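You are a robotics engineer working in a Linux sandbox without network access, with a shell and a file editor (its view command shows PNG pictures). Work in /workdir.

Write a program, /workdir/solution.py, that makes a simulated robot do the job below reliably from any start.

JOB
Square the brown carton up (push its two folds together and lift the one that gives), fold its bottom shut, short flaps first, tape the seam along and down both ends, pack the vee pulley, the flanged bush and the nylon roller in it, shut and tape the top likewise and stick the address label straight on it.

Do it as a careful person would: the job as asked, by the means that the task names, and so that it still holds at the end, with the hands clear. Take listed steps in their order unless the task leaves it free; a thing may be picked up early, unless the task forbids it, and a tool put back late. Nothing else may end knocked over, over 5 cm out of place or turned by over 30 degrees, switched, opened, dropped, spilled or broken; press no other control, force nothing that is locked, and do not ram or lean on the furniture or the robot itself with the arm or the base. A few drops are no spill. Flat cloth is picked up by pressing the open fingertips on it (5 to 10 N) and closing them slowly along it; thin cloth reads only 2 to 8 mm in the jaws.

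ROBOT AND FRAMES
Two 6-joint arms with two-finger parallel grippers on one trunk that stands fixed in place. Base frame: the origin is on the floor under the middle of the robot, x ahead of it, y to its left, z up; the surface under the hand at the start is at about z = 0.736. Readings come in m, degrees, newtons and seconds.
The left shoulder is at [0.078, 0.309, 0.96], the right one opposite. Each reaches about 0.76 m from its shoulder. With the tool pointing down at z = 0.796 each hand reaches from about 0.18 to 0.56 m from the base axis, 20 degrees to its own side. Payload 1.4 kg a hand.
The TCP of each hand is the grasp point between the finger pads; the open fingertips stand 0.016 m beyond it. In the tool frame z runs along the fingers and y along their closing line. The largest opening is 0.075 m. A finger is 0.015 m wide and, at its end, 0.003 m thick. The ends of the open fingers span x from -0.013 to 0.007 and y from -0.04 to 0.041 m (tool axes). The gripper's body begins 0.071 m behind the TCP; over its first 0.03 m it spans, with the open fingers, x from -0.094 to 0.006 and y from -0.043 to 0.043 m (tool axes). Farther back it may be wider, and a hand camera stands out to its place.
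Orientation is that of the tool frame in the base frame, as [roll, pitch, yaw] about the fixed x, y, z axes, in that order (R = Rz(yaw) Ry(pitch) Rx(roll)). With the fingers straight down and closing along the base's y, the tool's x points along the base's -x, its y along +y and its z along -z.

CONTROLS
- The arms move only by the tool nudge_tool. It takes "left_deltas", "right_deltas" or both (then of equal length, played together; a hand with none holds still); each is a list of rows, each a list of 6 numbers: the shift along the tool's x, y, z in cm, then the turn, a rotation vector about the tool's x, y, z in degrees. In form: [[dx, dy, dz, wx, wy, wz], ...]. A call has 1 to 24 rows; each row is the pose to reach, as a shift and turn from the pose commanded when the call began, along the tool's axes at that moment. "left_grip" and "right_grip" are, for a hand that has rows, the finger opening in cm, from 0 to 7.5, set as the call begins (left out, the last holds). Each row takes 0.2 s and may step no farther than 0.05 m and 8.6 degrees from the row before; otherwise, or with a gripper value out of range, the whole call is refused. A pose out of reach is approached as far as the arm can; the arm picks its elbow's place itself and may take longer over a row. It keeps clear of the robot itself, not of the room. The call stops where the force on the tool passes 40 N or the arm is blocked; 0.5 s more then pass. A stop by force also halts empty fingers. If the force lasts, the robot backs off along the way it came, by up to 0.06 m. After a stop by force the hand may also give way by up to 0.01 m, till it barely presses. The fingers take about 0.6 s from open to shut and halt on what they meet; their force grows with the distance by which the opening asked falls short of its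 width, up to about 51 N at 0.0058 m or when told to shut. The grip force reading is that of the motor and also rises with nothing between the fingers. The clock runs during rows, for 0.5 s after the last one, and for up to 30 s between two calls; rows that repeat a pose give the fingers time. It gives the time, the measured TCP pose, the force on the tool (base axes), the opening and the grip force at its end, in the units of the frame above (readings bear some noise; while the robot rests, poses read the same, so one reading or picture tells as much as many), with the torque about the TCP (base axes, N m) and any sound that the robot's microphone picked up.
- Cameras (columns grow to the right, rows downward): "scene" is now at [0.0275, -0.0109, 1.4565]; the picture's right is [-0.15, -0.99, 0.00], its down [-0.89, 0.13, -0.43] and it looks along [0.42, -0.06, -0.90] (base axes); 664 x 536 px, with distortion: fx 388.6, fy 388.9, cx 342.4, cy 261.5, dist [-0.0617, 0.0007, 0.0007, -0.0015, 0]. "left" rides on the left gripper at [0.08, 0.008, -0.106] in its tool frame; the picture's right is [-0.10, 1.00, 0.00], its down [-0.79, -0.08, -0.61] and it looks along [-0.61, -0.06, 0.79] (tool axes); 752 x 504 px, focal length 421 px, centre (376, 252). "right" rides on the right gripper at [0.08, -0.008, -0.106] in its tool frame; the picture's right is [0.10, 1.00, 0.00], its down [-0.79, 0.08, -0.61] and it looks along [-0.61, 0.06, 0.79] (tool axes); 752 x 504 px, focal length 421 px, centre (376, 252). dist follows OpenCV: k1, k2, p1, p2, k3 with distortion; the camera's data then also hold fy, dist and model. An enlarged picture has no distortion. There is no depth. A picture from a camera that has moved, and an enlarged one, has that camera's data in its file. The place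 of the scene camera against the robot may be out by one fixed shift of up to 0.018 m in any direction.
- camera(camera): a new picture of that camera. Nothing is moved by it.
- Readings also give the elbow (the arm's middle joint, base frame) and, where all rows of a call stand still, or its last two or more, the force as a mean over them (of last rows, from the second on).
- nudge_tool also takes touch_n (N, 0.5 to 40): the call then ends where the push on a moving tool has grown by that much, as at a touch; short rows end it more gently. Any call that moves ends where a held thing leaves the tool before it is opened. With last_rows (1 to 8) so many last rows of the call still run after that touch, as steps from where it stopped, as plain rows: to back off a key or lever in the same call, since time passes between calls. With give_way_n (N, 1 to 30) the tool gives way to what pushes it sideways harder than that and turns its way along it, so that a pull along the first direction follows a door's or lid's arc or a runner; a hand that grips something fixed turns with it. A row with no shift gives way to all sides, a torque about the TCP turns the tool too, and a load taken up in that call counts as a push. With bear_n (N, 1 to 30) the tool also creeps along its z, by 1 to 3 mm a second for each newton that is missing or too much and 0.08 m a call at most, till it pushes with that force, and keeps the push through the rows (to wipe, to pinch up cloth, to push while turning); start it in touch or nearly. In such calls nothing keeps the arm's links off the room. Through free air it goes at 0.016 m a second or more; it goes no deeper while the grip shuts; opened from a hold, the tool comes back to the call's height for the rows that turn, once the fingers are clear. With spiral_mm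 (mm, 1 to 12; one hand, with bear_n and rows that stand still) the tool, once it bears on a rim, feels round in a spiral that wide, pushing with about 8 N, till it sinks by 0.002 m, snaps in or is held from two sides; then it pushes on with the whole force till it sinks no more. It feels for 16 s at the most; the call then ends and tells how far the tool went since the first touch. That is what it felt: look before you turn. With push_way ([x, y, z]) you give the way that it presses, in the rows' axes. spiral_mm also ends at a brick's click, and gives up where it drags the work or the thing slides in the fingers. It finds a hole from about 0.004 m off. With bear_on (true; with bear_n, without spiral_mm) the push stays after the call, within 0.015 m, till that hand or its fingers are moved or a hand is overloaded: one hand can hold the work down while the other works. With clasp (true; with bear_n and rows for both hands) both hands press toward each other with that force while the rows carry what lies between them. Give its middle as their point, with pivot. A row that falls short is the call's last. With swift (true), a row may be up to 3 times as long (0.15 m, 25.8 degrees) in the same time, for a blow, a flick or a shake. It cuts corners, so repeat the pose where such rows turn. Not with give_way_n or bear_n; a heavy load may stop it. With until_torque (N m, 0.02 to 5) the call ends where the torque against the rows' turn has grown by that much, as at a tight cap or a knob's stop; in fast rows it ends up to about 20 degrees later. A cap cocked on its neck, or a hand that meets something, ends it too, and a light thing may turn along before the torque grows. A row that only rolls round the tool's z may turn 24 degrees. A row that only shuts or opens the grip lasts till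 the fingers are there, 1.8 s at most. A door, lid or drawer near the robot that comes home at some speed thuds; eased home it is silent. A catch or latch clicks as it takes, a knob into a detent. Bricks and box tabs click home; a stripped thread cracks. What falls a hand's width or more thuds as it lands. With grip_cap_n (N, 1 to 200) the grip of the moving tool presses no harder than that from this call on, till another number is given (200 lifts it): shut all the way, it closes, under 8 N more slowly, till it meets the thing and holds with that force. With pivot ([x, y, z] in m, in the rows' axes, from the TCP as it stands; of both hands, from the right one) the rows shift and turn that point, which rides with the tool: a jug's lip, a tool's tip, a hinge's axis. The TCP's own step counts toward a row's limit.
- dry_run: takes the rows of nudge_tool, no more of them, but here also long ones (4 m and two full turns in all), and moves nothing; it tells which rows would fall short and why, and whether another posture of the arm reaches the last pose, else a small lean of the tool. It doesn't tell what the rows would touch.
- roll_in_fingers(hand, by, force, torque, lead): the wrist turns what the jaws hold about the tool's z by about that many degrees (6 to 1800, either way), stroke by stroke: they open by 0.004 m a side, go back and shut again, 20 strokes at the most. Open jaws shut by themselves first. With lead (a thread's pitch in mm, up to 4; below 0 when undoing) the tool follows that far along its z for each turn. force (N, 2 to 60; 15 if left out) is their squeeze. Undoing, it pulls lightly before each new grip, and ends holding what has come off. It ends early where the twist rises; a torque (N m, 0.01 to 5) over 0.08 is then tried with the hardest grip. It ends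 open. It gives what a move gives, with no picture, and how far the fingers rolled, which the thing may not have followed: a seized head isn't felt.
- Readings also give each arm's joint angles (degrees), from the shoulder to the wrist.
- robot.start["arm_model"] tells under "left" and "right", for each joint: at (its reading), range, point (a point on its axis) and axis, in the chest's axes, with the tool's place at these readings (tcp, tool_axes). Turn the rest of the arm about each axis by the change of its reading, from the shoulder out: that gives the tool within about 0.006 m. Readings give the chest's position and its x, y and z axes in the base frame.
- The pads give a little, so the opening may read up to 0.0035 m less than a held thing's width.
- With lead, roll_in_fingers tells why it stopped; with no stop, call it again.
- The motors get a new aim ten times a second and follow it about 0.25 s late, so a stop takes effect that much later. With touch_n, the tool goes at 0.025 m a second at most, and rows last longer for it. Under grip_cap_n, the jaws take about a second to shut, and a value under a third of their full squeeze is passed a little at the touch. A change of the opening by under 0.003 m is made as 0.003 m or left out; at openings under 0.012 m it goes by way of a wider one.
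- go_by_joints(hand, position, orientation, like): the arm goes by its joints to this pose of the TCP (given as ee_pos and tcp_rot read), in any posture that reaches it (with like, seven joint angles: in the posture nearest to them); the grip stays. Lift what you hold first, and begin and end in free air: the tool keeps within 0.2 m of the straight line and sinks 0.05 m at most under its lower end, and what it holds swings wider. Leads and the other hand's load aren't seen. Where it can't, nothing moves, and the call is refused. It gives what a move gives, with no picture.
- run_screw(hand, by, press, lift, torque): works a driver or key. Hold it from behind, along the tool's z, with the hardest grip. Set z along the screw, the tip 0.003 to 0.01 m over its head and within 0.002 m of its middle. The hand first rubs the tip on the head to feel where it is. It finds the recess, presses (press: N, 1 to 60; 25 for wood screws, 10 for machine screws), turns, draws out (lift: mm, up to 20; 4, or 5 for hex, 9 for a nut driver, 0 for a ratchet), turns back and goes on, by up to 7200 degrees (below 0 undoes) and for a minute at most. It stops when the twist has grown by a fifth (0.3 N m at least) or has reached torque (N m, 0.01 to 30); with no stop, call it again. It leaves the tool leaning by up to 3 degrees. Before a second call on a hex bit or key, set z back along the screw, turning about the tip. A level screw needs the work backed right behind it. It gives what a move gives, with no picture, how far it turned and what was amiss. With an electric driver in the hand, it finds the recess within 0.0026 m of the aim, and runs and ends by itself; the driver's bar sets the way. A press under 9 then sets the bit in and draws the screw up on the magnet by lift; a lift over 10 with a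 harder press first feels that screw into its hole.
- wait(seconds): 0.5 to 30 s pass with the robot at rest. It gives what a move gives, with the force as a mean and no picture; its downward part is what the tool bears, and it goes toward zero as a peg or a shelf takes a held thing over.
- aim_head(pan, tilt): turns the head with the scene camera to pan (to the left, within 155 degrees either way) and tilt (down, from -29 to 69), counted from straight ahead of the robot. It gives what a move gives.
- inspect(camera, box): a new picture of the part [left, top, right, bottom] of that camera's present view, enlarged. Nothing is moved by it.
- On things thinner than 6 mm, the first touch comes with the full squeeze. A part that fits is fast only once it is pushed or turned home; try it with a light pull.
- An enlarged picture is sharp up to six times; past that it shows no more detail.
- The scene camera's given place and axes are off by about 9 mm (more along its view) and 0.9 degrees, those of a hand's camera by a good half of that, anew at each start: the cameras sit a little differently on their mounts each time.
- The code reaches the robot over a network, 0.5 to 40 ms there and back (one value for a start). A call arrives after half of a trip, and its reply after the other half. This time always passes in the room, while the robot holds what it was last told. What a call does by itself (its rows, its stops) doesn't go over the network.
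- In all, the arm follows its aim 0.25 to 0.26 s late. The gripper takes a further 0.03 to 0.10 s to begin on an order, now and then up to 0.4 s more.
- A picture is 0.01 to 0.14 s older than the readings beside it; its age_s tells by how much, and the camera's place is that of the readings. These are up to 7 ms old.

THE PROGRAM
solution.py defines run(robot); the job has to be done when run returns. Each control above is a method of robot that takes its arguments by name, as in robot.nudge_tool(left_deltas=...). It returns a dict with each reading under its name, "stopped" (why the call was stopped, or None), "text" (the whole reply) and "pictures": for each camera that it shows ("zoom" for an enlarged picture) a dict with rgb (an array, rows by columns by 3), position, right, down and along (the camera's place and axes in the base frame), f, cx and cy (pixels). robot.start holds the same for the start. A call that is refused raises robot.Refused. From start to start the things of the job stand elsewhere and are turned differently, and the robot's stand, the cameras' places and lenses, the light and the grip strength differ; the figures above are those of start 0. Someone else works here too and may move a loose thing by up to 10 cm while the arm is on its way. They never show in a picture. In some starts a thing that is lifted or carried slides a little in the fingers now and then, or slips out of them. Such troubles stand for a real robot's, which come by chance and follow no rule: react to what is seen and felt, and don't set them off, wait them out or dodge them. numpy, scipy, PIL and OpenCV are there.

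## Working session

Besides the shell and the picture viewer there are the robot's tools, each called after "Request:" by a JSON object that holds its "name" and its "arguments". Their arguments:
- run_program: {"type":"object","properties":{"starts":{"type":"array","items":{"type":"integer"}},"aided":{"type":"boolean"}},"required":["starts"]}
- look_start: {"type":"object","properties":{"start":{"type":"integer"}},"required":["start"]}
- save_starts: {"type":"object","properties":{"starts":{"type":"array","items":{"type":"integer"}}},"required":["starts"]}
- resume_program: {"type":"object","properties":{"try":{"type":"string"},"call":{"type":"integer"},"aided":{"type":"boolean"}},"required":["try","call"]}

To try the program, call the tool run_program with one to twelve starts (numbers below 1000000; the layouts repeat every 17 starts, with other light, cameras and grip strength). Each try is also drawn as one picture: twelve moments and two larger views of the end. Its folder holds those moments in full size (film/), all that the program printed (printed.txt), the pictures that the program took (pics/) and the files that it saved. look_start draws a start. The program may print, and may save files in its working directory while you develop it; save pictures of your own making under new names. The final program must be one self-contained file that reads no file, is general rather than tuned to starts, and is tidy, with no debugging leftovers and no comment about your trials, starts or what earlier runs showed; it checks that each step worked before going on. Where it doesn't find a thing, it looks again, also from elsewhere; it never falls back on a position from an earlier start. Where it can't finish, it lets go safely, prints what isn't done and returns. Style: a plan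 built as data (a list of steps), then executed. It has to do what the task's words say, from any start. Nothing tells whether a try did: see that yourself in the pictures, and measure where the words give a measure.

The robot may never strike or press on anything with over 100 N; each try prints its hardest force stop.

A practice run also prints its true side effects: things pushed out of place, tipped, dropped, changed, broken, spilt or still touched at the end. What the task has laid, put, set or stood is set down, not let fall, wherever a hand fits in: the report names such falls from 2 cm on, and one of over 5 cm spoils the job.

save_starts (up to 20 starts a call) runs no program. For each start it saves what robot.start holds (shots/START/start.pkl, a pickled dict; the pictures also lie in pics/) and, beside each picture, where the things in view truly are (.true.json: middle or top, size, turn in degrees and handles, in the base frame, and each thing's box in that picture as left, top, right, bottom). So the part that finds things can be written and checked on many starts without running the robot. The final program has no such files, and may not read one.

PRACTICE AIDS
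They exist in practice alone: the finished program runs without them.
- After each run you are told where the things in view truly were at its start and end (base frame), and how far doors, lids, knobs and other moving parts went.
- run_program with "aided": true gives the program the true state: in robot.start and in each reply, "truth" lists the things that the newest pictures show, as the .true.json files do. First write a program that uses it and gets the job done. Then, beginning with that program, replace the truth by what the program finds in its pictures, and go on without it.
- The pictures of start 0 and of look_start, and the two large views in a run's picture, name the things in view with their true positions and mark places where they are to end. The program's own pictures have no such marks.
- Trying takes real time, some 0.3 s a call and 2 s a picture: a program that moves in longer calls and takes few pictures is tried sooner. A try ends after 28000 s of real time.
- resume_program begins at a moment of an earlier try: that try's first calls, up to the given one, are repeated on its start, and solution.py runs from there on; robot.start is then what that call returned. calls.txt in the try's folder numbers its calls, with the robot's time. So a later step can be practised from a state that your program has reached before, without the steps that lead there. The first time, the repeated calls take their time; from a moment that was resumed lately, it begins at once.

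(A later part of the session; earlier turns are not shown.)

```bash
cd /workdir && cat src/things.py src/cam.py src/eyes.py
```

```text
# ---------------------------------------------------------------- the things

FRONT, RIGHT, BACK, LEFT = range(4)


class Carton:
    """The carton's place and state.

    Its axes run along the seam (u), across it (w) and toward the end that is
    being worked on (n). `skew` is the angle between the front and the left
    wall. `flaps` holds the angles of the four flaps at that end and of the
    four at the other: 0 is open, 90 shut.
    """

    LONG, SHORT, TALL, FLAP, BOARD = 0.21, 0.15, 0.096, 0.075, 0.0035
    FLAT = 2.0

    def __init__(self, centre, axes, skew=90.0, flaps=np.zeros(8)):
        self.centre, self.axes, self.skew, self.flaps = np.array(centre, float), axes, skew, np.array(flaps, float)
        self.u, self.w, self.n = axes.T
        self.rim = self.centre + self.TALL / 2 * self.n
        self.across = self.u * cos(skew) + self.w * sin(skew)

    def but(self, **changes):
        return Carton(**{"centre": self.centre, "axes": self.axes, "skew": self.skew, "flaps": self.flaps, **changes})

    def folded(self, angles):
        """The carton with the flaps that are named at these angles."""
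        return self.but(flaps=[angles.get(index, angle) for index, angle in enumerate(self.flaps)])

    def other_end(self):
        """The same carton, described from its other end."""
        return self.but(axes=self.axes * [-1, 1, -1], skew=180 - self.skew, flaps=self.flaps[[4, 7, 6, 5, 0, 3, 2, 1]])

    def resting(self, height):
        return self.but(centre=self.centre + (height - np.vstack(self.hulls())[:, 2].min()) * UP)

    def wall(self, side):
        """A wall's middle, its inward normal and half its length."""
        sign = 1 if side in (FRONT, LEFT) else -1
        if side in (FRONT, BACK):
            span, inward, length = self.SHORT * self.across, self.w, self.LONG
        else:
            span, inward, length = self.LONG * self.u, cross(self.across, self.n), self.SHORT
        return self.centre - sign * (span + self.BOARD * inward) / 2, sign * inward, length / 2

    def fold(self, sign):
        """The middle of the left (-1) or right (1) of the two edges along which the carton folds flat."""
        return self.centre + sign * (self.LONG * self.u + self.SHORT * self.across) / 2

    def flap(self, index, angle=None):
        """The middle of a flap's crease and the flap's axes: to its free edge, to its inside, along the crease."""
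        middle, inward, _ = self.wall(index % 4)
        out = self.n if index < 4 else -self.n
        angle = self.flaps[index] if angle is None else angle
        axes = [out * cos(angle) + inward * sin(angle), inward * cos(angle) - out * sin(angle), cross(out, inward)]
        return middle + out * (self.TALL / 2 - 0.004 * (index % 2)), np.transpose(axes)

    def boxes(self):
        out = []
        for side in range(4):
            middle, _, half = self.wall(side)
            out.append(box(middle, self.flap(side, 0)[1], [self.TALL / 2, self.BOARD / 2, half]))
            for hinge, axes in (self.flap(side), self.flap(side + 4)):
                out.append(box(hinge + self.FLAP / 2 * axes[:, 0], axes, [self.FLAP / 2, self.BOARD / 2, half]))
        return out

    def hulls(self):
        panels = [corners(*panel) for panel in self.boxes()]
        return [np.vstack(panels[::3])] + panels[1::3] + panels[2::3]


class Thing:
    """A rigid thing with its own origin and axes. Where it stands on the table, its origin lies on the table."""

    def __init__(self, foot, axes=np.eye(3)):
        self.foot, self.axes = np.array(foot, float), axes

    def at(self, points):
        return self.foot + np.asarray(points) @ self.axes.T

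    def placed(self, foot, axes=np.eye(3)):
        thing = copy.copy(self)
        thing.foot, thing.axes = np.array(foot, float), axes
        return thing

    def moved(self, change):
        """The thing shifted along x and y and, if there is a third number, turned by it."""
        return self.placed(self.foot + [*change[:2], 0], turn(UP, sum(change[2:])) @ self.axes)


class Leaflet(Thing):
    """The leaflet on its stand; x runs back from the middle of its lower edge."""

    def hulls(self):
        return [self.at([[x, y, z] for x, z in ((0, 0), (0.15, 0.265)) for y in (-0.21, 0.21)])]

    def boxes(self):
        board = box(self.at([0.075, 0, 0.132]), self.axes @ turn(EY, 29.5), [0.004, 0.21, 0.155])
        return [board, box(self.at([0.15, 0, 0.08]), self.axes, [0.05, 0.21, 0.08])]


class Label(Thing):
    """The address label on its feeder; x runs from the label's free end into the feeder."""

    LENGTH, WIDTH, HEIGHT = 0.1, 0.062, 0.075

    def sheet(self):
        return box(self.at(self.HEIGHT * UP), self.axes, [self.LENGTH / 2, self.WIDTH / 2, 0])

    def feeder(self):
        return box(self.at([0.033, 0, self.HEIGHT / 2]), self.axes, [0.059, 0.06, self.HEIGHT / 2])

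    def hulls(self):
        return [corners(*self.sheet())]

    def boxes(self):
        return [self.sheet(), self.feeder()]


class Part(Thing):
    """One of the things to pack: a stack of (radius, top), the radius of its bore, its colour, and the height at which it is gripped."""

    PADS = np.array([-0.003, 0, 0.006])

    def __init__(self, stack, bore, colour, hold):
        super().__init__(np.zeros(3))
        self.stack, self.colour, self.hold = stack, colour, hold
        self.radius, self.height = stack[0][0], stack[-1][1]
        body = next((radius, top) for radius, top in stack if top > hold)
        self.width, self.circles = 2 * body[0], [body, (bore, self.height)]

    def hulls(self):
        return [self.at(drum(0, radius, top)) for radius, top in self.stack]

    def boxes(self):
        return [box(self.at(self.height / 2 * UP), self.axes, [0.3 * self.radius, 0.3 * self.radius, 0], 0.7 * self.radius)]

    def spotted(self, view, colours, near, reach):
        """The likeliest place of the part within reach of a point that is level with its foot, and how likely it is, up to 1."""
        chart = Chart(near[2], 0.001, *(near[:2, None] + [reach + 0.03, -reach - 0.03]))
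        circles = [roundness(view.sample(chart.points + top * UP, colours.light), radius / chart.step) for radius, top in self.circles]
        coloured = blur(view.sample(chart.points + self.height * UP, getattr(colours, self.colour).astype(np.float32)), 10)
        _, score, _, at = cv2.minMaxLoc((np.mean(circles, axis=0) + np.min(circles, axis=0)) / 2 * np.minimum(3 * coloured, 1))
        return self.placed(chart.point(at)), score


PARTS = {
    "vee pulley": Part([(0.027, 0.018), (0.013, 0.028)], 0.0055, "grey", 0.014),
    "flanged bush": Part([(0.023, 0.005), (0.016, 0.03)], 0.011, "brown", 0.021),
    "nylon roller": Part([(0.022, 0.032)], 0.007, "grey", 0.021),
}


class Gun(Thing):
    """The tape gun as it lies on its side; x runs to its nose."""

    GRIP = np.array([-0.05, -0.018, 0.023])
    ROLL = np.array([0.033, 0.010, 0.029])
    ROLLER = np.array([0.141, -0.050, 0.029])
    MASS = np.array([0.021, -0.005, 0.027])
    WEIGHT, ROLLER_RADIUS, HANDLE = 4.3, 0.012, 0.022
    BALLS = [(point, 0.032) for point in ROLL + 0.026 * RING[::4]] + [((x, -0.018, 0.029), 0.019) for x in (-0.08, -0.11, -0.14)]

    def hulls(self):
        handle = corners([-0.093, -0.018, 0.029], np.eye(3), [0.06, self.HANDLE / 2, 0.016])
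        return [self.at(handle), self.at(drum(self.ROLL - 0.024 * UP, 0.052, 0.048))]

    def boxes(self):
        return [ball(self.at(point), radius) for point, radius in self.BALLS + [(self.ROLLER, 0.03)]]
# ---------------------------------------------------------------- pictures


class View:
    """A picture with its camera's data."""

    def __init__(self, picture):
        self.rgb = np.asarray(picture["rgb"])
        self.place = np.array(picture["position"], float)
        self.axes = Rot.from_matrix(np.column_stack([picture[key] for key in ("right", "down", "along")])).as_matrix()
        self.K = np.array([[picture["f"], 0, picture["cx"]], [0, picture.get("fy", picture["f"]), picture["cy"]], [0, 0, 1.0]])
        self.dist = np.array(picture.get("dist", np.zeros(5)), float)

    def posed(self, place, axes):
        view = copy.copy(self)
        view.place, view.axes = place, axes
        return view

    def pixel(self, points):
        c = (np.asarray(points, float) - self.place) @ self.axes
        depth = np.maximum(c[..., 2], 0.002)
        x, y = c[..., 0] / depth, c[..., 1] / depth
        if self.dist.any():
            k1, k2, p1, p2, k3 = self.dist
            r2 = np.minimum(x * x + y * y, 3.0)
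            k = 1 + r2 * (k1 + r2 * (k2 + r2 * k3)) + (r2 < 3) * 2 * (p1 * y + p2 * x)
            x, y = x * k + p2 * r2, y * k + p1 * r2
        return np.stack([self.K[0, 0] * x + self.K[0, 2], self.K[1, 1] * y + self.K[1, 2]], axis=-1)

    def ray(self, pixels):
        pixels = np.asarray(pixels, float)
        xy = cv2.undistortPoints(pixels.reshape(-1, 1, 2), self.K, self.dist).reshape(-1, 2)
        return (np.column_stack([xy, np.ones(len(xy))]) @ self.axes.T).reshape(pixels.shape[:-1] + (3,))

    def at_height(self, pixels, z):
        way = self.ray(pixels)
        return self.place + way * ((z - self.place[2]) / way[..., 2:])

    def sample(self, points, image=None):
        """What the picture, or an image made from it, shows at a grid of points; zero outside it."""
        at = np.clip(self.pixel(points), -10, 1e4).astype(np.float32)
        return cv2.remap(self.rgb if image is None else image, at[..., 0], at[..., 1], cv2.INTER_LINEAR)

    def outline(self, hulls):
        """A mask of what these convex bodies cover."""
        mask = np.zeros(self.rgb.shape[:2], np.uint8)
        for hull in hulls:
            cv2.fillConvexPoly(mask, cv2.convexHull(np.round(16 * np.clip(self.pixel(hull), -3000, 3000)).astype(np.int32)), 1, shift=4)
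        return mask

    def behind(self, balls):
        """A mask of what these balls hide."""
        hulls = []
        for centre, _, _, radius in balls:
            if (centre - self.place) @ self.axes[:, 2] > radius + 0.005:
                hulls.append(centre + radius * RING @ frame(centre - self.place, self.axes[:, 0]).T)
        return self.outline(hulls) > 0


class Chart:
    """A level grid of points, to see pictures from above."""

    def __init__(self, height, step=0.00125, x=(0.95, 0.15), y=(0.4, -0.85)):
        self.step, self.corner = step, np.array([x[0], y[0], height])
        self.points = self.point(np.dstack(np.meshgrid(np.arange((y[0] - y[1]) / step), np.arange((x[0] - x[1]) / step))))

    def point(self, pixels):
        return self.corner - self.step * np.asarray(pixels, float) @ [EY, EX]

    def patches(self, mask):
        return [self.point(rim[:, 0]) for rim in rims(mask)]


def oblong(points):
    """Middle, heading, length and width of the least rectangle round level points."""
    middle, sides, angle = cv2.minAreaRect(1000 * points[:, :2].astype(np.float32))
    return np.r_[np.divide(middle, 1000), points[0, 2]], angle + 90 * (sides[0] < sides[1]), max(sides) / 1000, min(sides) / 1000


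def blur(image, sigma):
    return cv2.GaussianBlur(image.astype(np.float32), (0, 0), sigma)


def grown(mask, pixels):
    """The mask widened by so many pixels, or narrowed if below zero."""
    disc = cv2.getStructuringElement(cv2.MORPH_ELLIPSE, (2 * abs(pixels) + 1,) * 2)
    return (cv2.dilate if pixels > 0 else cv2.erode)(mask.astype(np.uint8), disc) > 0


def rims(mask):
    """The outlines of a mask's patches, the largest first."""
    return sorted(cv2.findContours(mask.astype(np.uint8), cv2.RETR_EXTERNAL, cv2.CHAIN_APPROX_NONE)[0], key=cv2.contourArea, reverse=True)


def solid(mask):
    """The mask with its slits and holes filled."""
    return cv2.drawContours(np.zeros(mask.shape, np.uint8), rims(grown(grown(mask, 4), -4)), -1, 1, cv2.FILLED) > 0


def roundness(light, radius):
    """For each pixel, the share of the circle round it that runs along an edge."""
    down, right = np.gradient(blur(light, 1))
    edges = (right + 1j * down) ** 2 / (right ** 2 + down ** 2 + 0.015 ** 2)
    return sum((np.roll(edges, (-round(radius * y), -round(radius * x)), (0, 1)) * (x - 1j * y) ** 2).real for x, y, _ in RING) / len(RING)


def tones(rgb, sigma=1.0):
    """Logarithms of brightness, of red against green and of green against blue."""
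    red, green, blue = np.log(blur(rgb, sigma) + 4).transpose(2, 0, 1)
    return np.dstack([green, red - green, green - blue])


class Colours:
    """What each pixel of a picture looks like, judged against the tones of the table's wood."""

    def __init__(self, rgb, wood):
        self.light, red, yellow = (tones(rgb) - wood).transpose(2, 0, 1)
        self.warmth = red + yellow
        self.wood = (np.abs(self.light) < 0.7) & (np.abs(red) < 0.05) & (yellow > -0.05) & (yellow < 0.09)
        self.grey = self.warmth < -0.09
        self.red = red - yellow > 0.3
        self.brown = (red > 0.075) & (self.warmth > 0.16) & ~self.red
        self.orange = (self.warmth > 0.42) & ~self.red
        self.white = self.grey & (self.light > 0.1)
# ---------------------------------------------------------------- the cameras


def grain(rgb, wood):
    """The fine pattern of the wood in a picture from above, and where there is wood."""
    mask = grown(grown(Colours(rgb, wood).wood, 1), -6).astype(np.float32)
    light = np.log(rgb.sum(axis=2) + 12.0) * mask
    fine, coarse = (blur(light, sigma) / (blur(mask, sigma) + 1e-6) for sigma in (0.9, 4))
    return np.clip(fine - coarse, -0.06, 0.06) * mask, mask


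def match_grain(seen, known, reach, half=18):
    """Pairs of pixels at which two pictures from above show the same piece of wood."""
    (pattern, mask), pairs, edge = seen, [], half + reach
    other, wood = (np.pad(part, edge) for part in known)
    other += (1 - wood) * np.random.default_rng(0).normal(0, 0.012, wood.shape)
    for row, col in half + half * np.argwhere(cv2.blur(mask, (2 * half,) * 2)[half:-half:half, half:-half:half] > 0.8):
        piece = pattern[row - half:row + half, col - half:col + half]
        score = cv2.matchTemplate(other[row:row + 2 * edge, col:col + 2 * edge], piece, cv2.TM_CCOEFF_NORMED)
        _, best, _, (x, y) = cv2.minMaxLoc(score)
        if best > 0.55 and 0 < x < 2 * reach and 0 < y < 2 * reach:
            fine = [(a - c) / (2 * (a - 2 * b + c) - 1e-9) for a, b, c in (score[y, x - 1:x + 2], score[y - 1:y + 2, x])]
            pairs.append([col, row, col + x - reach + fine[0], row + y - reach + fine[1]])
    pairs = np.array(pairs).reshape(-1, 2, 2).transpose(1, 0, 2)
    if pairs.shape[1] < 12:
        return pairs[:, :0]
    agree = cv2.findHomography(pairs[0].copy(), pairs[1].copy(), cv2.RANSAC, 1.5)[1].ravel() > 0
    return pairs[:, agree & (agree.sum() >= 12)]


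def tie_points(view, wood, chart, known):
    """Pixels of a hand's picture and the points of the chart that they show; none if the wood is not recognised."""
    def shifted(x):
        return view.posed(view.place + 0.02 * x[:3], tilted(4 * x[3:]) @ view.axes)

    guess, soft = view, blur(view.rgb, 0.8)
    for reach in (50, 8, 4):
        seen, same = match_grain(grain(guess.sample(chart.points, soft), wood), known, reach)
        pixels, points = guess.pixel(chart.point(seen)), chart.point(same)
        if not len(pixels):
            break
        guess = shifted(least_squares(lambda x: np.r_[(shifted(x).pixel(points) - pixels).ravel(), x], np.zeros(6), loss="soft_l1").x)
    return pixels[::1 + len(pixels) // 40], points[::1 + len(pixels) // 40]


class Eyes:
    """The three cameras, with what is known of their true places and colours."""

    HEAD = {"pan": -15, "tilt": 55}
    FINGERTIPS = np.array([[0.004, -0.0395, 0.016], [0.004, 0.0395, 0.016]])

    def __init__(self, rig):
        self.rig, self.robot = rig, rig.robot
        self.shift, self.swing, self.mounts, self.wood, self.whole = np.zeros(3), np.eye(3), {}, {}, None
        for hand in rig.hands:
            (p, R), view = hand.arm.fk(hand.q), self.picture(hand.name)
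            self.mounts[hand] = R.T @ (view.place - p), R.T @ view.axes

    def picture(self, camera):
        return View(self.robot.camera(camera=camera)["pictures"][camera])

    def aim(self, table):
        """Turn the head to the table and learn the colour of the wood."""
        self.rig.note(self.robot.aim_head(**self.HEAD))
        self.rig.wait(0.5)
        self.whole = self.picture("scene")
        self.wood[None] = np.median(tones(self.whole.sample(Chart(table, 0.003, (0.7, 0.35), (0.28, -0.75)).points)), axis=(0, 1))

    def look(self, middle=None, size=None):
        """A picture from the head, of everything or of so many metres round a point."""
        if middle is None:
            view = self.picture("scene")
        else:
            whole, extent = self.corrected(self.whole), np.array(self.whole.rgb.shape[1::-1])
            half = extent / 2 * min(1, size * whole.K[0, 0] / ((middle - whole.place) @ whole.axes[:, 2]) / extent[0])
            at = np.clip(whole.pixel(middle), half, extent - half)
            view = View(self.robot.inspect(camera="scene", box=[int(n) for n in np.r_[at - half, at + half]])["pictures"]["zoom"])
        return self.corrected(view)

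    def corrected(self, view):
        return view.posed(view.place + self.shift, self.swing @ view.axes)

    def mounted(self, view, hand, q):
        (p, R), (place, axes) = hand.arm.fk(q), self.mounts[hand]
        return view.posed(p + R @ place, R @ axes)

    def sight(self, middle=None, size=None, hand=None):
        """A picture from the head or from a hand, its colours, and where the arms may hide something."""
        self.rig.wait(0.5)
        view = self.mounted(self.picture(hand.name), hand, hand.q) if hand else self.look(middle, size)
        arms = [b for h in self.rig.hands for b in h.balls(room=0.005 if h is hand else 0.015)]
        return view, Colours(view.rgb, self.wood[hand]), view.behind(arms)

    def fingertips(self, hand, views):
        """Where the hand's camera shows the two open fingertips: as the tops of what is dark in most pictures."""
        dark = np.median([tones(view.rgb)[..., 0] for view in views], axis=0) < self.wood[hand][0] - 0.55
        dark, found = np.argwhere(grown(grown(dark, -1), 1))[:, ::-1], []
        for expected in views[0].posed(*self.mounts[hand]).pixel(self.FINGERTIPS):
            near = dark[np.linalg.norm(dark - expected, axis=1) < 55]
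            if not len(near):
                raise Failed(f"the {hand.name} camera does not show its fingers")
            top = near[:, 1].min()
            found.append([near[near[:, 1] <= top + 2, 0].mean(), top])
        return np.array(found)

    def calibrate(self, chart, above, shots):
        """Find the errors of cameras and joints from the wood that head and hands both saw. Gives the table's height."""
        known, ties, tips, stated = grain(above, self.wood[None]), [], {}, dict(self.mounts)
        for hand, taken in shots.items():
            seen = np.vstack([view.sample(chart.points)[known[1] > 0] for _, view in taken])
            self.wood[hand] = np.median(tones(seen[None, seen[:, 1] > 70])[0], axis=0)
            tips[hand] = self.fingertips(hand, [view for _, view in taken])
            found = [(hand, q, view, *tie_points(view, self.wood[hand], chart, known)) for q, view in taken]
            found = [tie for tie in found if len(tie[3])]
            if len(found) < 4:
                raise Failed(f"the {hand.name} camera does not recognise the table")
            ties += found

        def misses(x):
            self.shift, self.swing, table = 0.012 * x[:3], tilted(0.9 * x[3:6]), chart.corner[2] + 0.007 * x[6]
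            out, head = [x], self.whole.place + self.shift
            for hand, y in zip(shots, x[7:].reshape(2, -1)):
                hand.arm = hand.stated.bent(2 * y[:6], 0.3 * y[12:].reshape(6, 3))
                self.mounts[hand] = stated[hand][0] + 0.005 * y[6:9], tilted(0.5 * y[9:12]) @ stated[hand][1]
                out.append((shots[hand][0][1].posed(*self.mounts[hand]).pixel(self.FINGERTIPS) - tips[hand]).ravel() / 2)
            for hand, q, view, pixels, points in ties:
                rays = (points - self.whole.place) @ self.swing.T
                out.append((self.mounted(view, hand, q).pixel(head + rays * (table - head[2]) / rays[:, 2:]) - pixels).ravel() / 3)
            return np.concatenate(out)

        best = least_squares(misses, np.zeros(67), loss="cauchy", f_scale=3, max_nfev=25).x
        if np.median(np.abs(misses(best))) > 0.6:
            raise Failed("the cameras do not agree")
        calib_note(self, best, misses(best), ties)  #D
        return chart.corner[2] + 0.007 * best[6]


class Fit:
    """Moves a thing's outline onto the pixels that look like it and off those that do not."""

    def __init__(self, *evidence):
        self.evidence = [(view, like.astype(np.uint8), (unlike & ~like).astype(np.uint8)) for view, like, unlike in evidence]

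    def score(self, thing):
        hulls, total = thing.hulls(), 0
        for view, like, unlike in self.evidence:
            mask = view.outline(hulls)
            total += cv2.countNonZero(mask & like) - cv2.countNonZero(mask & unlike)
        return total

    def best(self, make, steps):
        """The best of the things that make(changes) gives; the search begins with changes of these sizes."""
        x = np.zeros(len(steps))
        for size in (1, -0.5, 0.2):
            options = {"initial_simplex": x + size * np.eye(len(x) + 1, len(x), -1), "xatol": 0.02, "fatol": 5, "maxfev": 80 * len(x)}
            x = minimize(lambda x: x @ x - self.score(make(x * steps)), x, method="Nelder-Mead", options=options).x
        return make(x * steps)

    def agreement(self, thing):
        """How well the pixels along the outline bear it out, from -1 to 1, and the share of the thing that is in sight."""
        right, wrong, shown = 0, 0, 0.0
        for view, like, unlike in self.evidence:
            mask = view.outline(thing.hulls()) > 0
            inner, outer = grown(mask, -2) & ~grown(mask, -8), grown(mask, 8) & ~grown(mask, 2)
            right += int(like[inner].sum() + unlike[outer].sum())
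            wrong += int(unlike[inner].sum() + like[outer].sum())
            shown = max(shown, like[mask].sum() / (mask.sum() + 1))
        return (right - wrong) / (right + wrong + 1), shown
```

```bash
cd /workdir && cat src/survey.py src/flat.py
```

```text
# ---------------------------------------------------------------- looking round

VIEWPOINTS = {
    "left": [
        [-30, -15, 140, 40, 30, 65], [10, 40, 65, 75, 80, -85], [20, 55, 65, 55, 25, 95],
        [25, 65, 35, 75, 35, 95], [30, 35, 75, 60, 100, 100], [50, 65, 25, 65, 85, 95],
        [65, 10, 130, 0, 120, -90], [75, 10, 135, 35, 155, -105], [75, 65, 40, 65, 145, -85],
    ],
    "right": [
        [-50, 40, 70, 70, 85, -95], [-40, 40, 70, 60, 90, 80], [-20, 25, 105, 70, 25, 95],
        [0, 55, 60, 60, 155, -90], [5, 10, 130, 5, 60, 100], [15, 65, 30, 75, 55, 35],
        [20, 30, 110, 25, 160, -105], [50, 45, 55, 70, 95, -100], [70, -10, 130, 70, 135, -15],
    ],
}


def find_furniture(job):
    """Find the table's edge and the leaflet."""
    view, colours, _ = job.eyes.sight()
    chart = Chart(job.table, 0.003, x=(1.3, 0.1))

    def largest(mask, gap):
        found = chart.patches(grown(grown(view.sample(chart.points, mask.astype(np.uint8)), gap), -gap))
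        if not found:
            raise Failed("the table is not as expected")
        return found[0]

    job.edge = cv2.convexHull(largest(colours.wood & (colours.light > -0.4), -3)[:, :2].astype(np.float32))[:, 0]
    paper = (colours.light > 0.12) & (colours.warmth < -0.04) & (colours.warmth > -0.25)
    rim = largest(grown(grown(solid(paper), -4), 4), 2)
    front = rim[rim[:, 0] < rim[:, 0].min() + 0.15]
    fit = Fit((view, view.outline([rim]) > 0, colours.wood))
    guess = Leaflet([front[:, 0].min() + 0.02, (front[:, 1].min() + front[:, 1].max()) / 2, job.table])
    leaflet = job.accept("leaflet", fit, fit.best(guess.moved, [0.02, 0.02, 8]), 0.3)
    job.drawings = [view.place + view.ray(rim[:, 0]) for rim in rims((colours.warmth > 0.1) & view.outline(leaflet.hulls()))]


def calibrate(job):
    """Show the table to both hands' cameras in several postures, to learn where cameras, fingers and table truly are."""
    rig, eyes = job.rig, job.eyes
    job.park()
    eyes.aim(job.table)
    find_furniture(job)
    chart = Chart(job.table)
    above = np.zeros(chart.points.shape, np.uint8)
    for y in (0.1, -0.55, -0.2):
        view = eyes.look(np.array([0.5, y, job.table]), 0.65)
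        inside = view.sample(chart.points, np.ones(view.rgb.shape[:2], np.float32)) > 0.999
        above[inside] = view.sample(chart.points)[inside]
    shots = {hand: [] for hand in rig.hands}
    for hand in rig.hands:
        for posture in VIEWPOINTS[hand.name]:
            rig.travel({hand: np.array(posture, float)}, job.room(sunk=-0.09), {hand: OPEN})
            rig.wait(0.5)
            shots[hand].append((hand.q, eyes.picture(hand.name)))
        rig.travel({hand: job.PARKED[hand.name]}, job.room(sunk=-0.09))
    job.table = eyes.calibrate(chart, above, shots)


def find_flat_carton(job):
    view, colours, _ = job.eyes.sight()
    chart = Chart(job.table + 0.008, 0.003, (0.85, 0.15), (0.3, -0.8))
    patches = chart.patches(grown(grown(view.sample(chart.points, (colours.brown & ~colours.orange).astype(np.uint8)), -3), 5))
    if not patches:
        raise Failed("the carton is not to be seen")
    middle, yaw, _, _ = oblong(patches[0])
    u = heading(wrap(yaw + 90, 180) - 90)
    return job.see_carton(Carton(middle, frame(cross(u, UP), u), Carton.FLAT), skew=False)


def find_things(job):
    find_furniture(job)
    find_flat_carton(job)
    for _ in ("in the whole picture", "enlarged"):
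        job.see_gun()
        job.see_label()
    for name in PARTS:
        job.see_part(name)
    job.gun_home = job.things["gun"]
    choose_places(job)


def choose_places(job):
    """Decide where the carton is to be squared up and where it is to stand, within both hands' reach and clear of what stays."""
    fixed = Obstacles([b for name in ("leaflet", "label", "gun") for b in job.things[name].boxes()])

    def lack(points, room):
        return np.maximum(room - fixed.gaps(points).min(axis=1), 0).max()

    def flat_cost(flat):
        edges = flat.centre + np.array([[u, 0.02, n] for u in np.linspace(-0.18, 0.18, 5) for n in np.linspace(-0.123, 0.123, 5)]) @ flat.axes.T
        hands = flat.centre + np.array([[-0.26, 0.07, -0.05], [0.26, 0.04, -0.1], [0.26, 0.04, 0], [0.26, 0.04, 0.1]]) @ flat.axes.T
        return 5 * lack(edges, 0.03) + 2 * lack(hands, 0.04) + np.linalg.norm(flat.centre[:2] - [0.43, -0.22])

    def upright(bearing):
        foot = (job.rig.left.arm.point[0] + 0.535 * heading(bearing)) * [1, 1, 0] + job.table * UP
        return Carton(foot, turn(UP, bearing + 5)).resting(job.table)

    def upright_cost(bearing):
        carton = upright(bearing)
        hands = carton.centre + np.array([[0.24, 0, -0.03], [0.12, 0.09, -0.06], [0, 0.16, -0.06], [-0.1, 0.15, -0.06]]) @ carton.axes.T
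        return lack(hands, 0.04) + 3 * max(0, 0.012 - job.inset(carton.fold(-1))) + 0.002 * abs(bearing + 45)

    flats = [Carton([x, y, job.carton.centre[2]], frame(-EX, -EY), Carton.FLAT) for x in np.arange(0.41, 0.46, 0.01) for y in np.arange(-0.28, -0.17, 0.01)]
    job.flat, job.upright = min(flats, key=flat_cost), upright(min(range(-53, -39), key=upright_cost))
    say("places", job.flat.centre, brief(job.upright))  #D
# ---------------------------------------------------------------- squaring the carton up


def fingertip(point, toward, lean, camera, force=(0, 0, 0), weight=0.3):
    """The tip of the shut fingers at a point; they point that many degrees off straight down, and the camera is on the side given."""
    return Goal(point, oriented(frame(toward * sin(lean) - UP * cos(lean), camera), weight), force=force)


def dragged(carton, goal, share):
    centre, axes = blend((carton.centre, carton.axes), (goal.centre, goal.axes), share)
    return carton.but(centre=centre, axes=axes)


def drag(job):
    """Press a fingertip of each hand on the flat carton and slide it toward its place."""
    rig, carton = job.rig, job.carton

    def way(hand):
        spot = [-0.02 - 0.11 * hand.side, 0.004, 0.03]
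        points = [c.centre + c.axes @ spot for c in (dragged(carton, job.flat, share) for share in np.linspace(0, 1, 4))]
        pull = 3.5 * unit(points[-1] - points[0] + 1e-6)
        stages = [(points[0] + 0.05 * UP, 0 * UP), (points[0], -4 * UP)] + [(point, pull - 4 * UP) for point in points[1:]]
        stages += [(points[-1], 0 * UP), (points[-1] + 0.05 * UP, 0 * UP)]
        outward = heading(azimuth(points[1] - hand.arm.point[0]))
        return rig.plan(hand, [fingertip(point, outward, 20, -outward, force, 0.1) for point, force in stages], job.room("carton"), gap=0)

    ways = {hand: way(hand) for hand in rig.hands}
    job.approach(ways, 0)
    rig.follow(legs(ways, 1), step=0.012)
    job.carton = job.flat


def lay_straight(job):
    for _ in range(5):
        job.park()
        carton = find_flat_carton(job)
        if max(np.linalg.norm(carton.fold(sign) - job.flat.fold(sign)) for sign in (-1, 1)) < 0.03:
            return
        drag(job)
    raise Failed("the flat carton does not slide")


def open_up(job):
    """Push the two folds together, lift the right one, which gives, and bend the carton past square."""
    rig, (left, right) = job.rig, job.rig.hands
    lay_straight(job)
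    flat = job.carton
    u, near = flat.u, flat.fold(-1) * [1, 1, 0] + job.table * UP

    def low(along, height, lean=30, push=0.0, press=0.0):
        return fingertip(near + along * u + height * UP, u, lean, flat.n, push * u - press * UP)

    def high(along, height, push=0.0, press=0.0):
        return fingertip(near + (Carton.LONG + Carton.SHORT + along) * u + height * UP, u, 0, flat.n, -push * u - press * UP)

    def arc(angle, push, lean=35, off=0.0):
        wall = u * cos(angle) + UP * sin(angle)
        fold = near + (Carton.LONG + 0.006 + off) * u + Carton.SHORT * wall - 0.006 * UP
        foot = low(-0.003 - off, np.interp(lean, [35, 55], [0.002, 0.012]), lean, max(0, push * cos(angle)))
        return foot, fingertip(fold, u, max(0, angle - 90) / 2, flat.n, -push * wall)

    stages = [(low(-0.02, 0.045), high(0.02, 0.045)), (low(-0.02, 0.002, press=1), high(0.02, 0.002, press=1)),
              (low(-0.003, 0.002, push=4, press=1.5), high(0.006, 0.002, 4, 1)), (low(-0.003, 0.002, push=4, press=1.5), high(0.004, 0.03, 4, -1))]
    stages += [(low(-0.003, 0.002, push=push, press=3 - 0.08 * push), high(0.004, 0.03, push, 0.1 * push - 0.5)) for push in (22, 26, 30)]
    stages += [arc(25, 14), arc(45, 7), arc(65, 3, 45), arc(90, 2, 55), arc(105, 2, 55), arc(120, 2, 55)]
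    stages += [arc(90, 0, 55), arc(60, 0, 55), arc(50, 0, 55, 0.025)]
    ways = {hand: rig.plan(hand, goals, job.room("carton"), gap=0) for hand, goals in zip(rig.hands, zip(*stages))}
    job.approach(ways, 0)
    rig.follow(legs(ways, 1, 4), step=0.012)
    st(job, "lifted")  #D
    for leg in (4, 5, 6):
        rig.follow(legs(ways, leg, leg + 1), step=0.015, rest=2)
        st(job, f"pushed {mm(right.place() - left.place())}")  #D
    rig.follow(legs(ways, 7, 9), step=0.012)
    st(job, f"45 {mm(right.place() - left.place())}")  #D
    if np.linalg.norm(right.place() - left.place()) > Carton.LONG + Carton.SHORT - 0.003:
        rig.follow({hand: way[[3, 2, 1, 0]] for hand, way in ways.items()}, step=0.012)
        raise Failed("the fold does not give")
    rig.follow(legs(ways, 9, 13), step=0.012)
    st(job, "over", True)  #D
    rig.wait(10)
    rig.follow(legs(ways, 13), step=0.012)
    opened = flat.but(skew=55)
    job.carton = opened.but(centre=opened.centre + near - opened.fold(-1)).resting(job.table)
    job.park()
    if job.see_carton().skew < 35:
        raise Failed("the carton has fallen flat again")


def stand_up(job):
    """Take the lying carton by its upper bottom flap and stand it bottom up."""
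    rig, right = job.rig, job.rig.right
    lying = job.carton
    standing = lying.but(centre=job.upright.centre - 0.02 * EY, axes=turn(UP, -8) @ job.upright.axes).resting(job.table)
    start, end = (carton.flap(BACK, 0)[0] - 0.04 * carton.u for carton in (lying, standing))

    def at(share, rise, lean, angle, back=0.0):
        u = unit(lying.u + share * (standing.u - lying.u))
        tool, flap = (frame(cross(UP, u) * cos(a) - UP * sin(a), u) for a in (lean, angle))
        return Goal(start + share * (end - start) + rise * UP - 0.066 * flap[:, 2] - back * tool[:, 2], oriented(tool, 0.4), local=TCP)

    goals = [at(0, 0, 35, 0, 0.05), at(0, 0, 35, 0), at(0, 0, 35, 25), at(0, 0.05, 60, 60), at(0.7, 0.05, 85, 85), at(1, 0.03, 95, 95), at(1, 0, 90, 90)]
    way = rig.plan(right, goals, job.room("carton"), gap=0.03)
    job.approach({right: way}, 0.06)
    rig.follow({right: way[1:2]}, step=0.015)
    rig.follow({right: way[2:3]}, step=0.008, grips={right: 0}, rest=3, grip_cap_n=200)
    st(job, "pinched", True)  #D
    check_pinch(job, [right])
    rig.follow({right: way[3:6]}, step=0.015, swing=5)
    st(job, "turned")  #D
    rig.follow({right: way[6:]}, step=0.01)
    job.carton = standing
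    job.let_go([right])
    job.park()
    job.see_carton()


def set_square(job):
    """Bend the standing carton past square so that it stays square, and put it at the work place."""
    rig, goal = job.rig, job.upright

    def carry(*stages):
        cartons = [goal.but(centre=at + rise * UP, axes=turn(UP, seam), skew=skew) for at, rise, seam, skew in stages]
        rig.follow({h: rig.plan(h, [short_pinch(c, h) for c in cartons], job.room("carton"), seed=h.q) for h in rig.hands}, step=0.015, swing=5)

    carton, seam = job.carton, azimuth(goal.u)
    pinch_shorts(job, rig.hands)
    st(job, "pinched")  #D
    carry((carton.centre, 0.015, azimuth(carton.u), carton.skew + 10), (goal.centre, 0.015, seam - 15, 100), (goal.centre, 0.015, seam - 35, 140))
    st(job, "over", True)  #D
    rig.wait(20)
    carry((goal.centre, 0.015, seam - 15, 110), (goal.centre, -0.004, seam, 90))
    job.carton = goal
    job.let_go(rig.hands)
    job.park()
    if abs(job.see_carton().skew - 90) > 12:
        raise Failed("the carton does not stay square")
```

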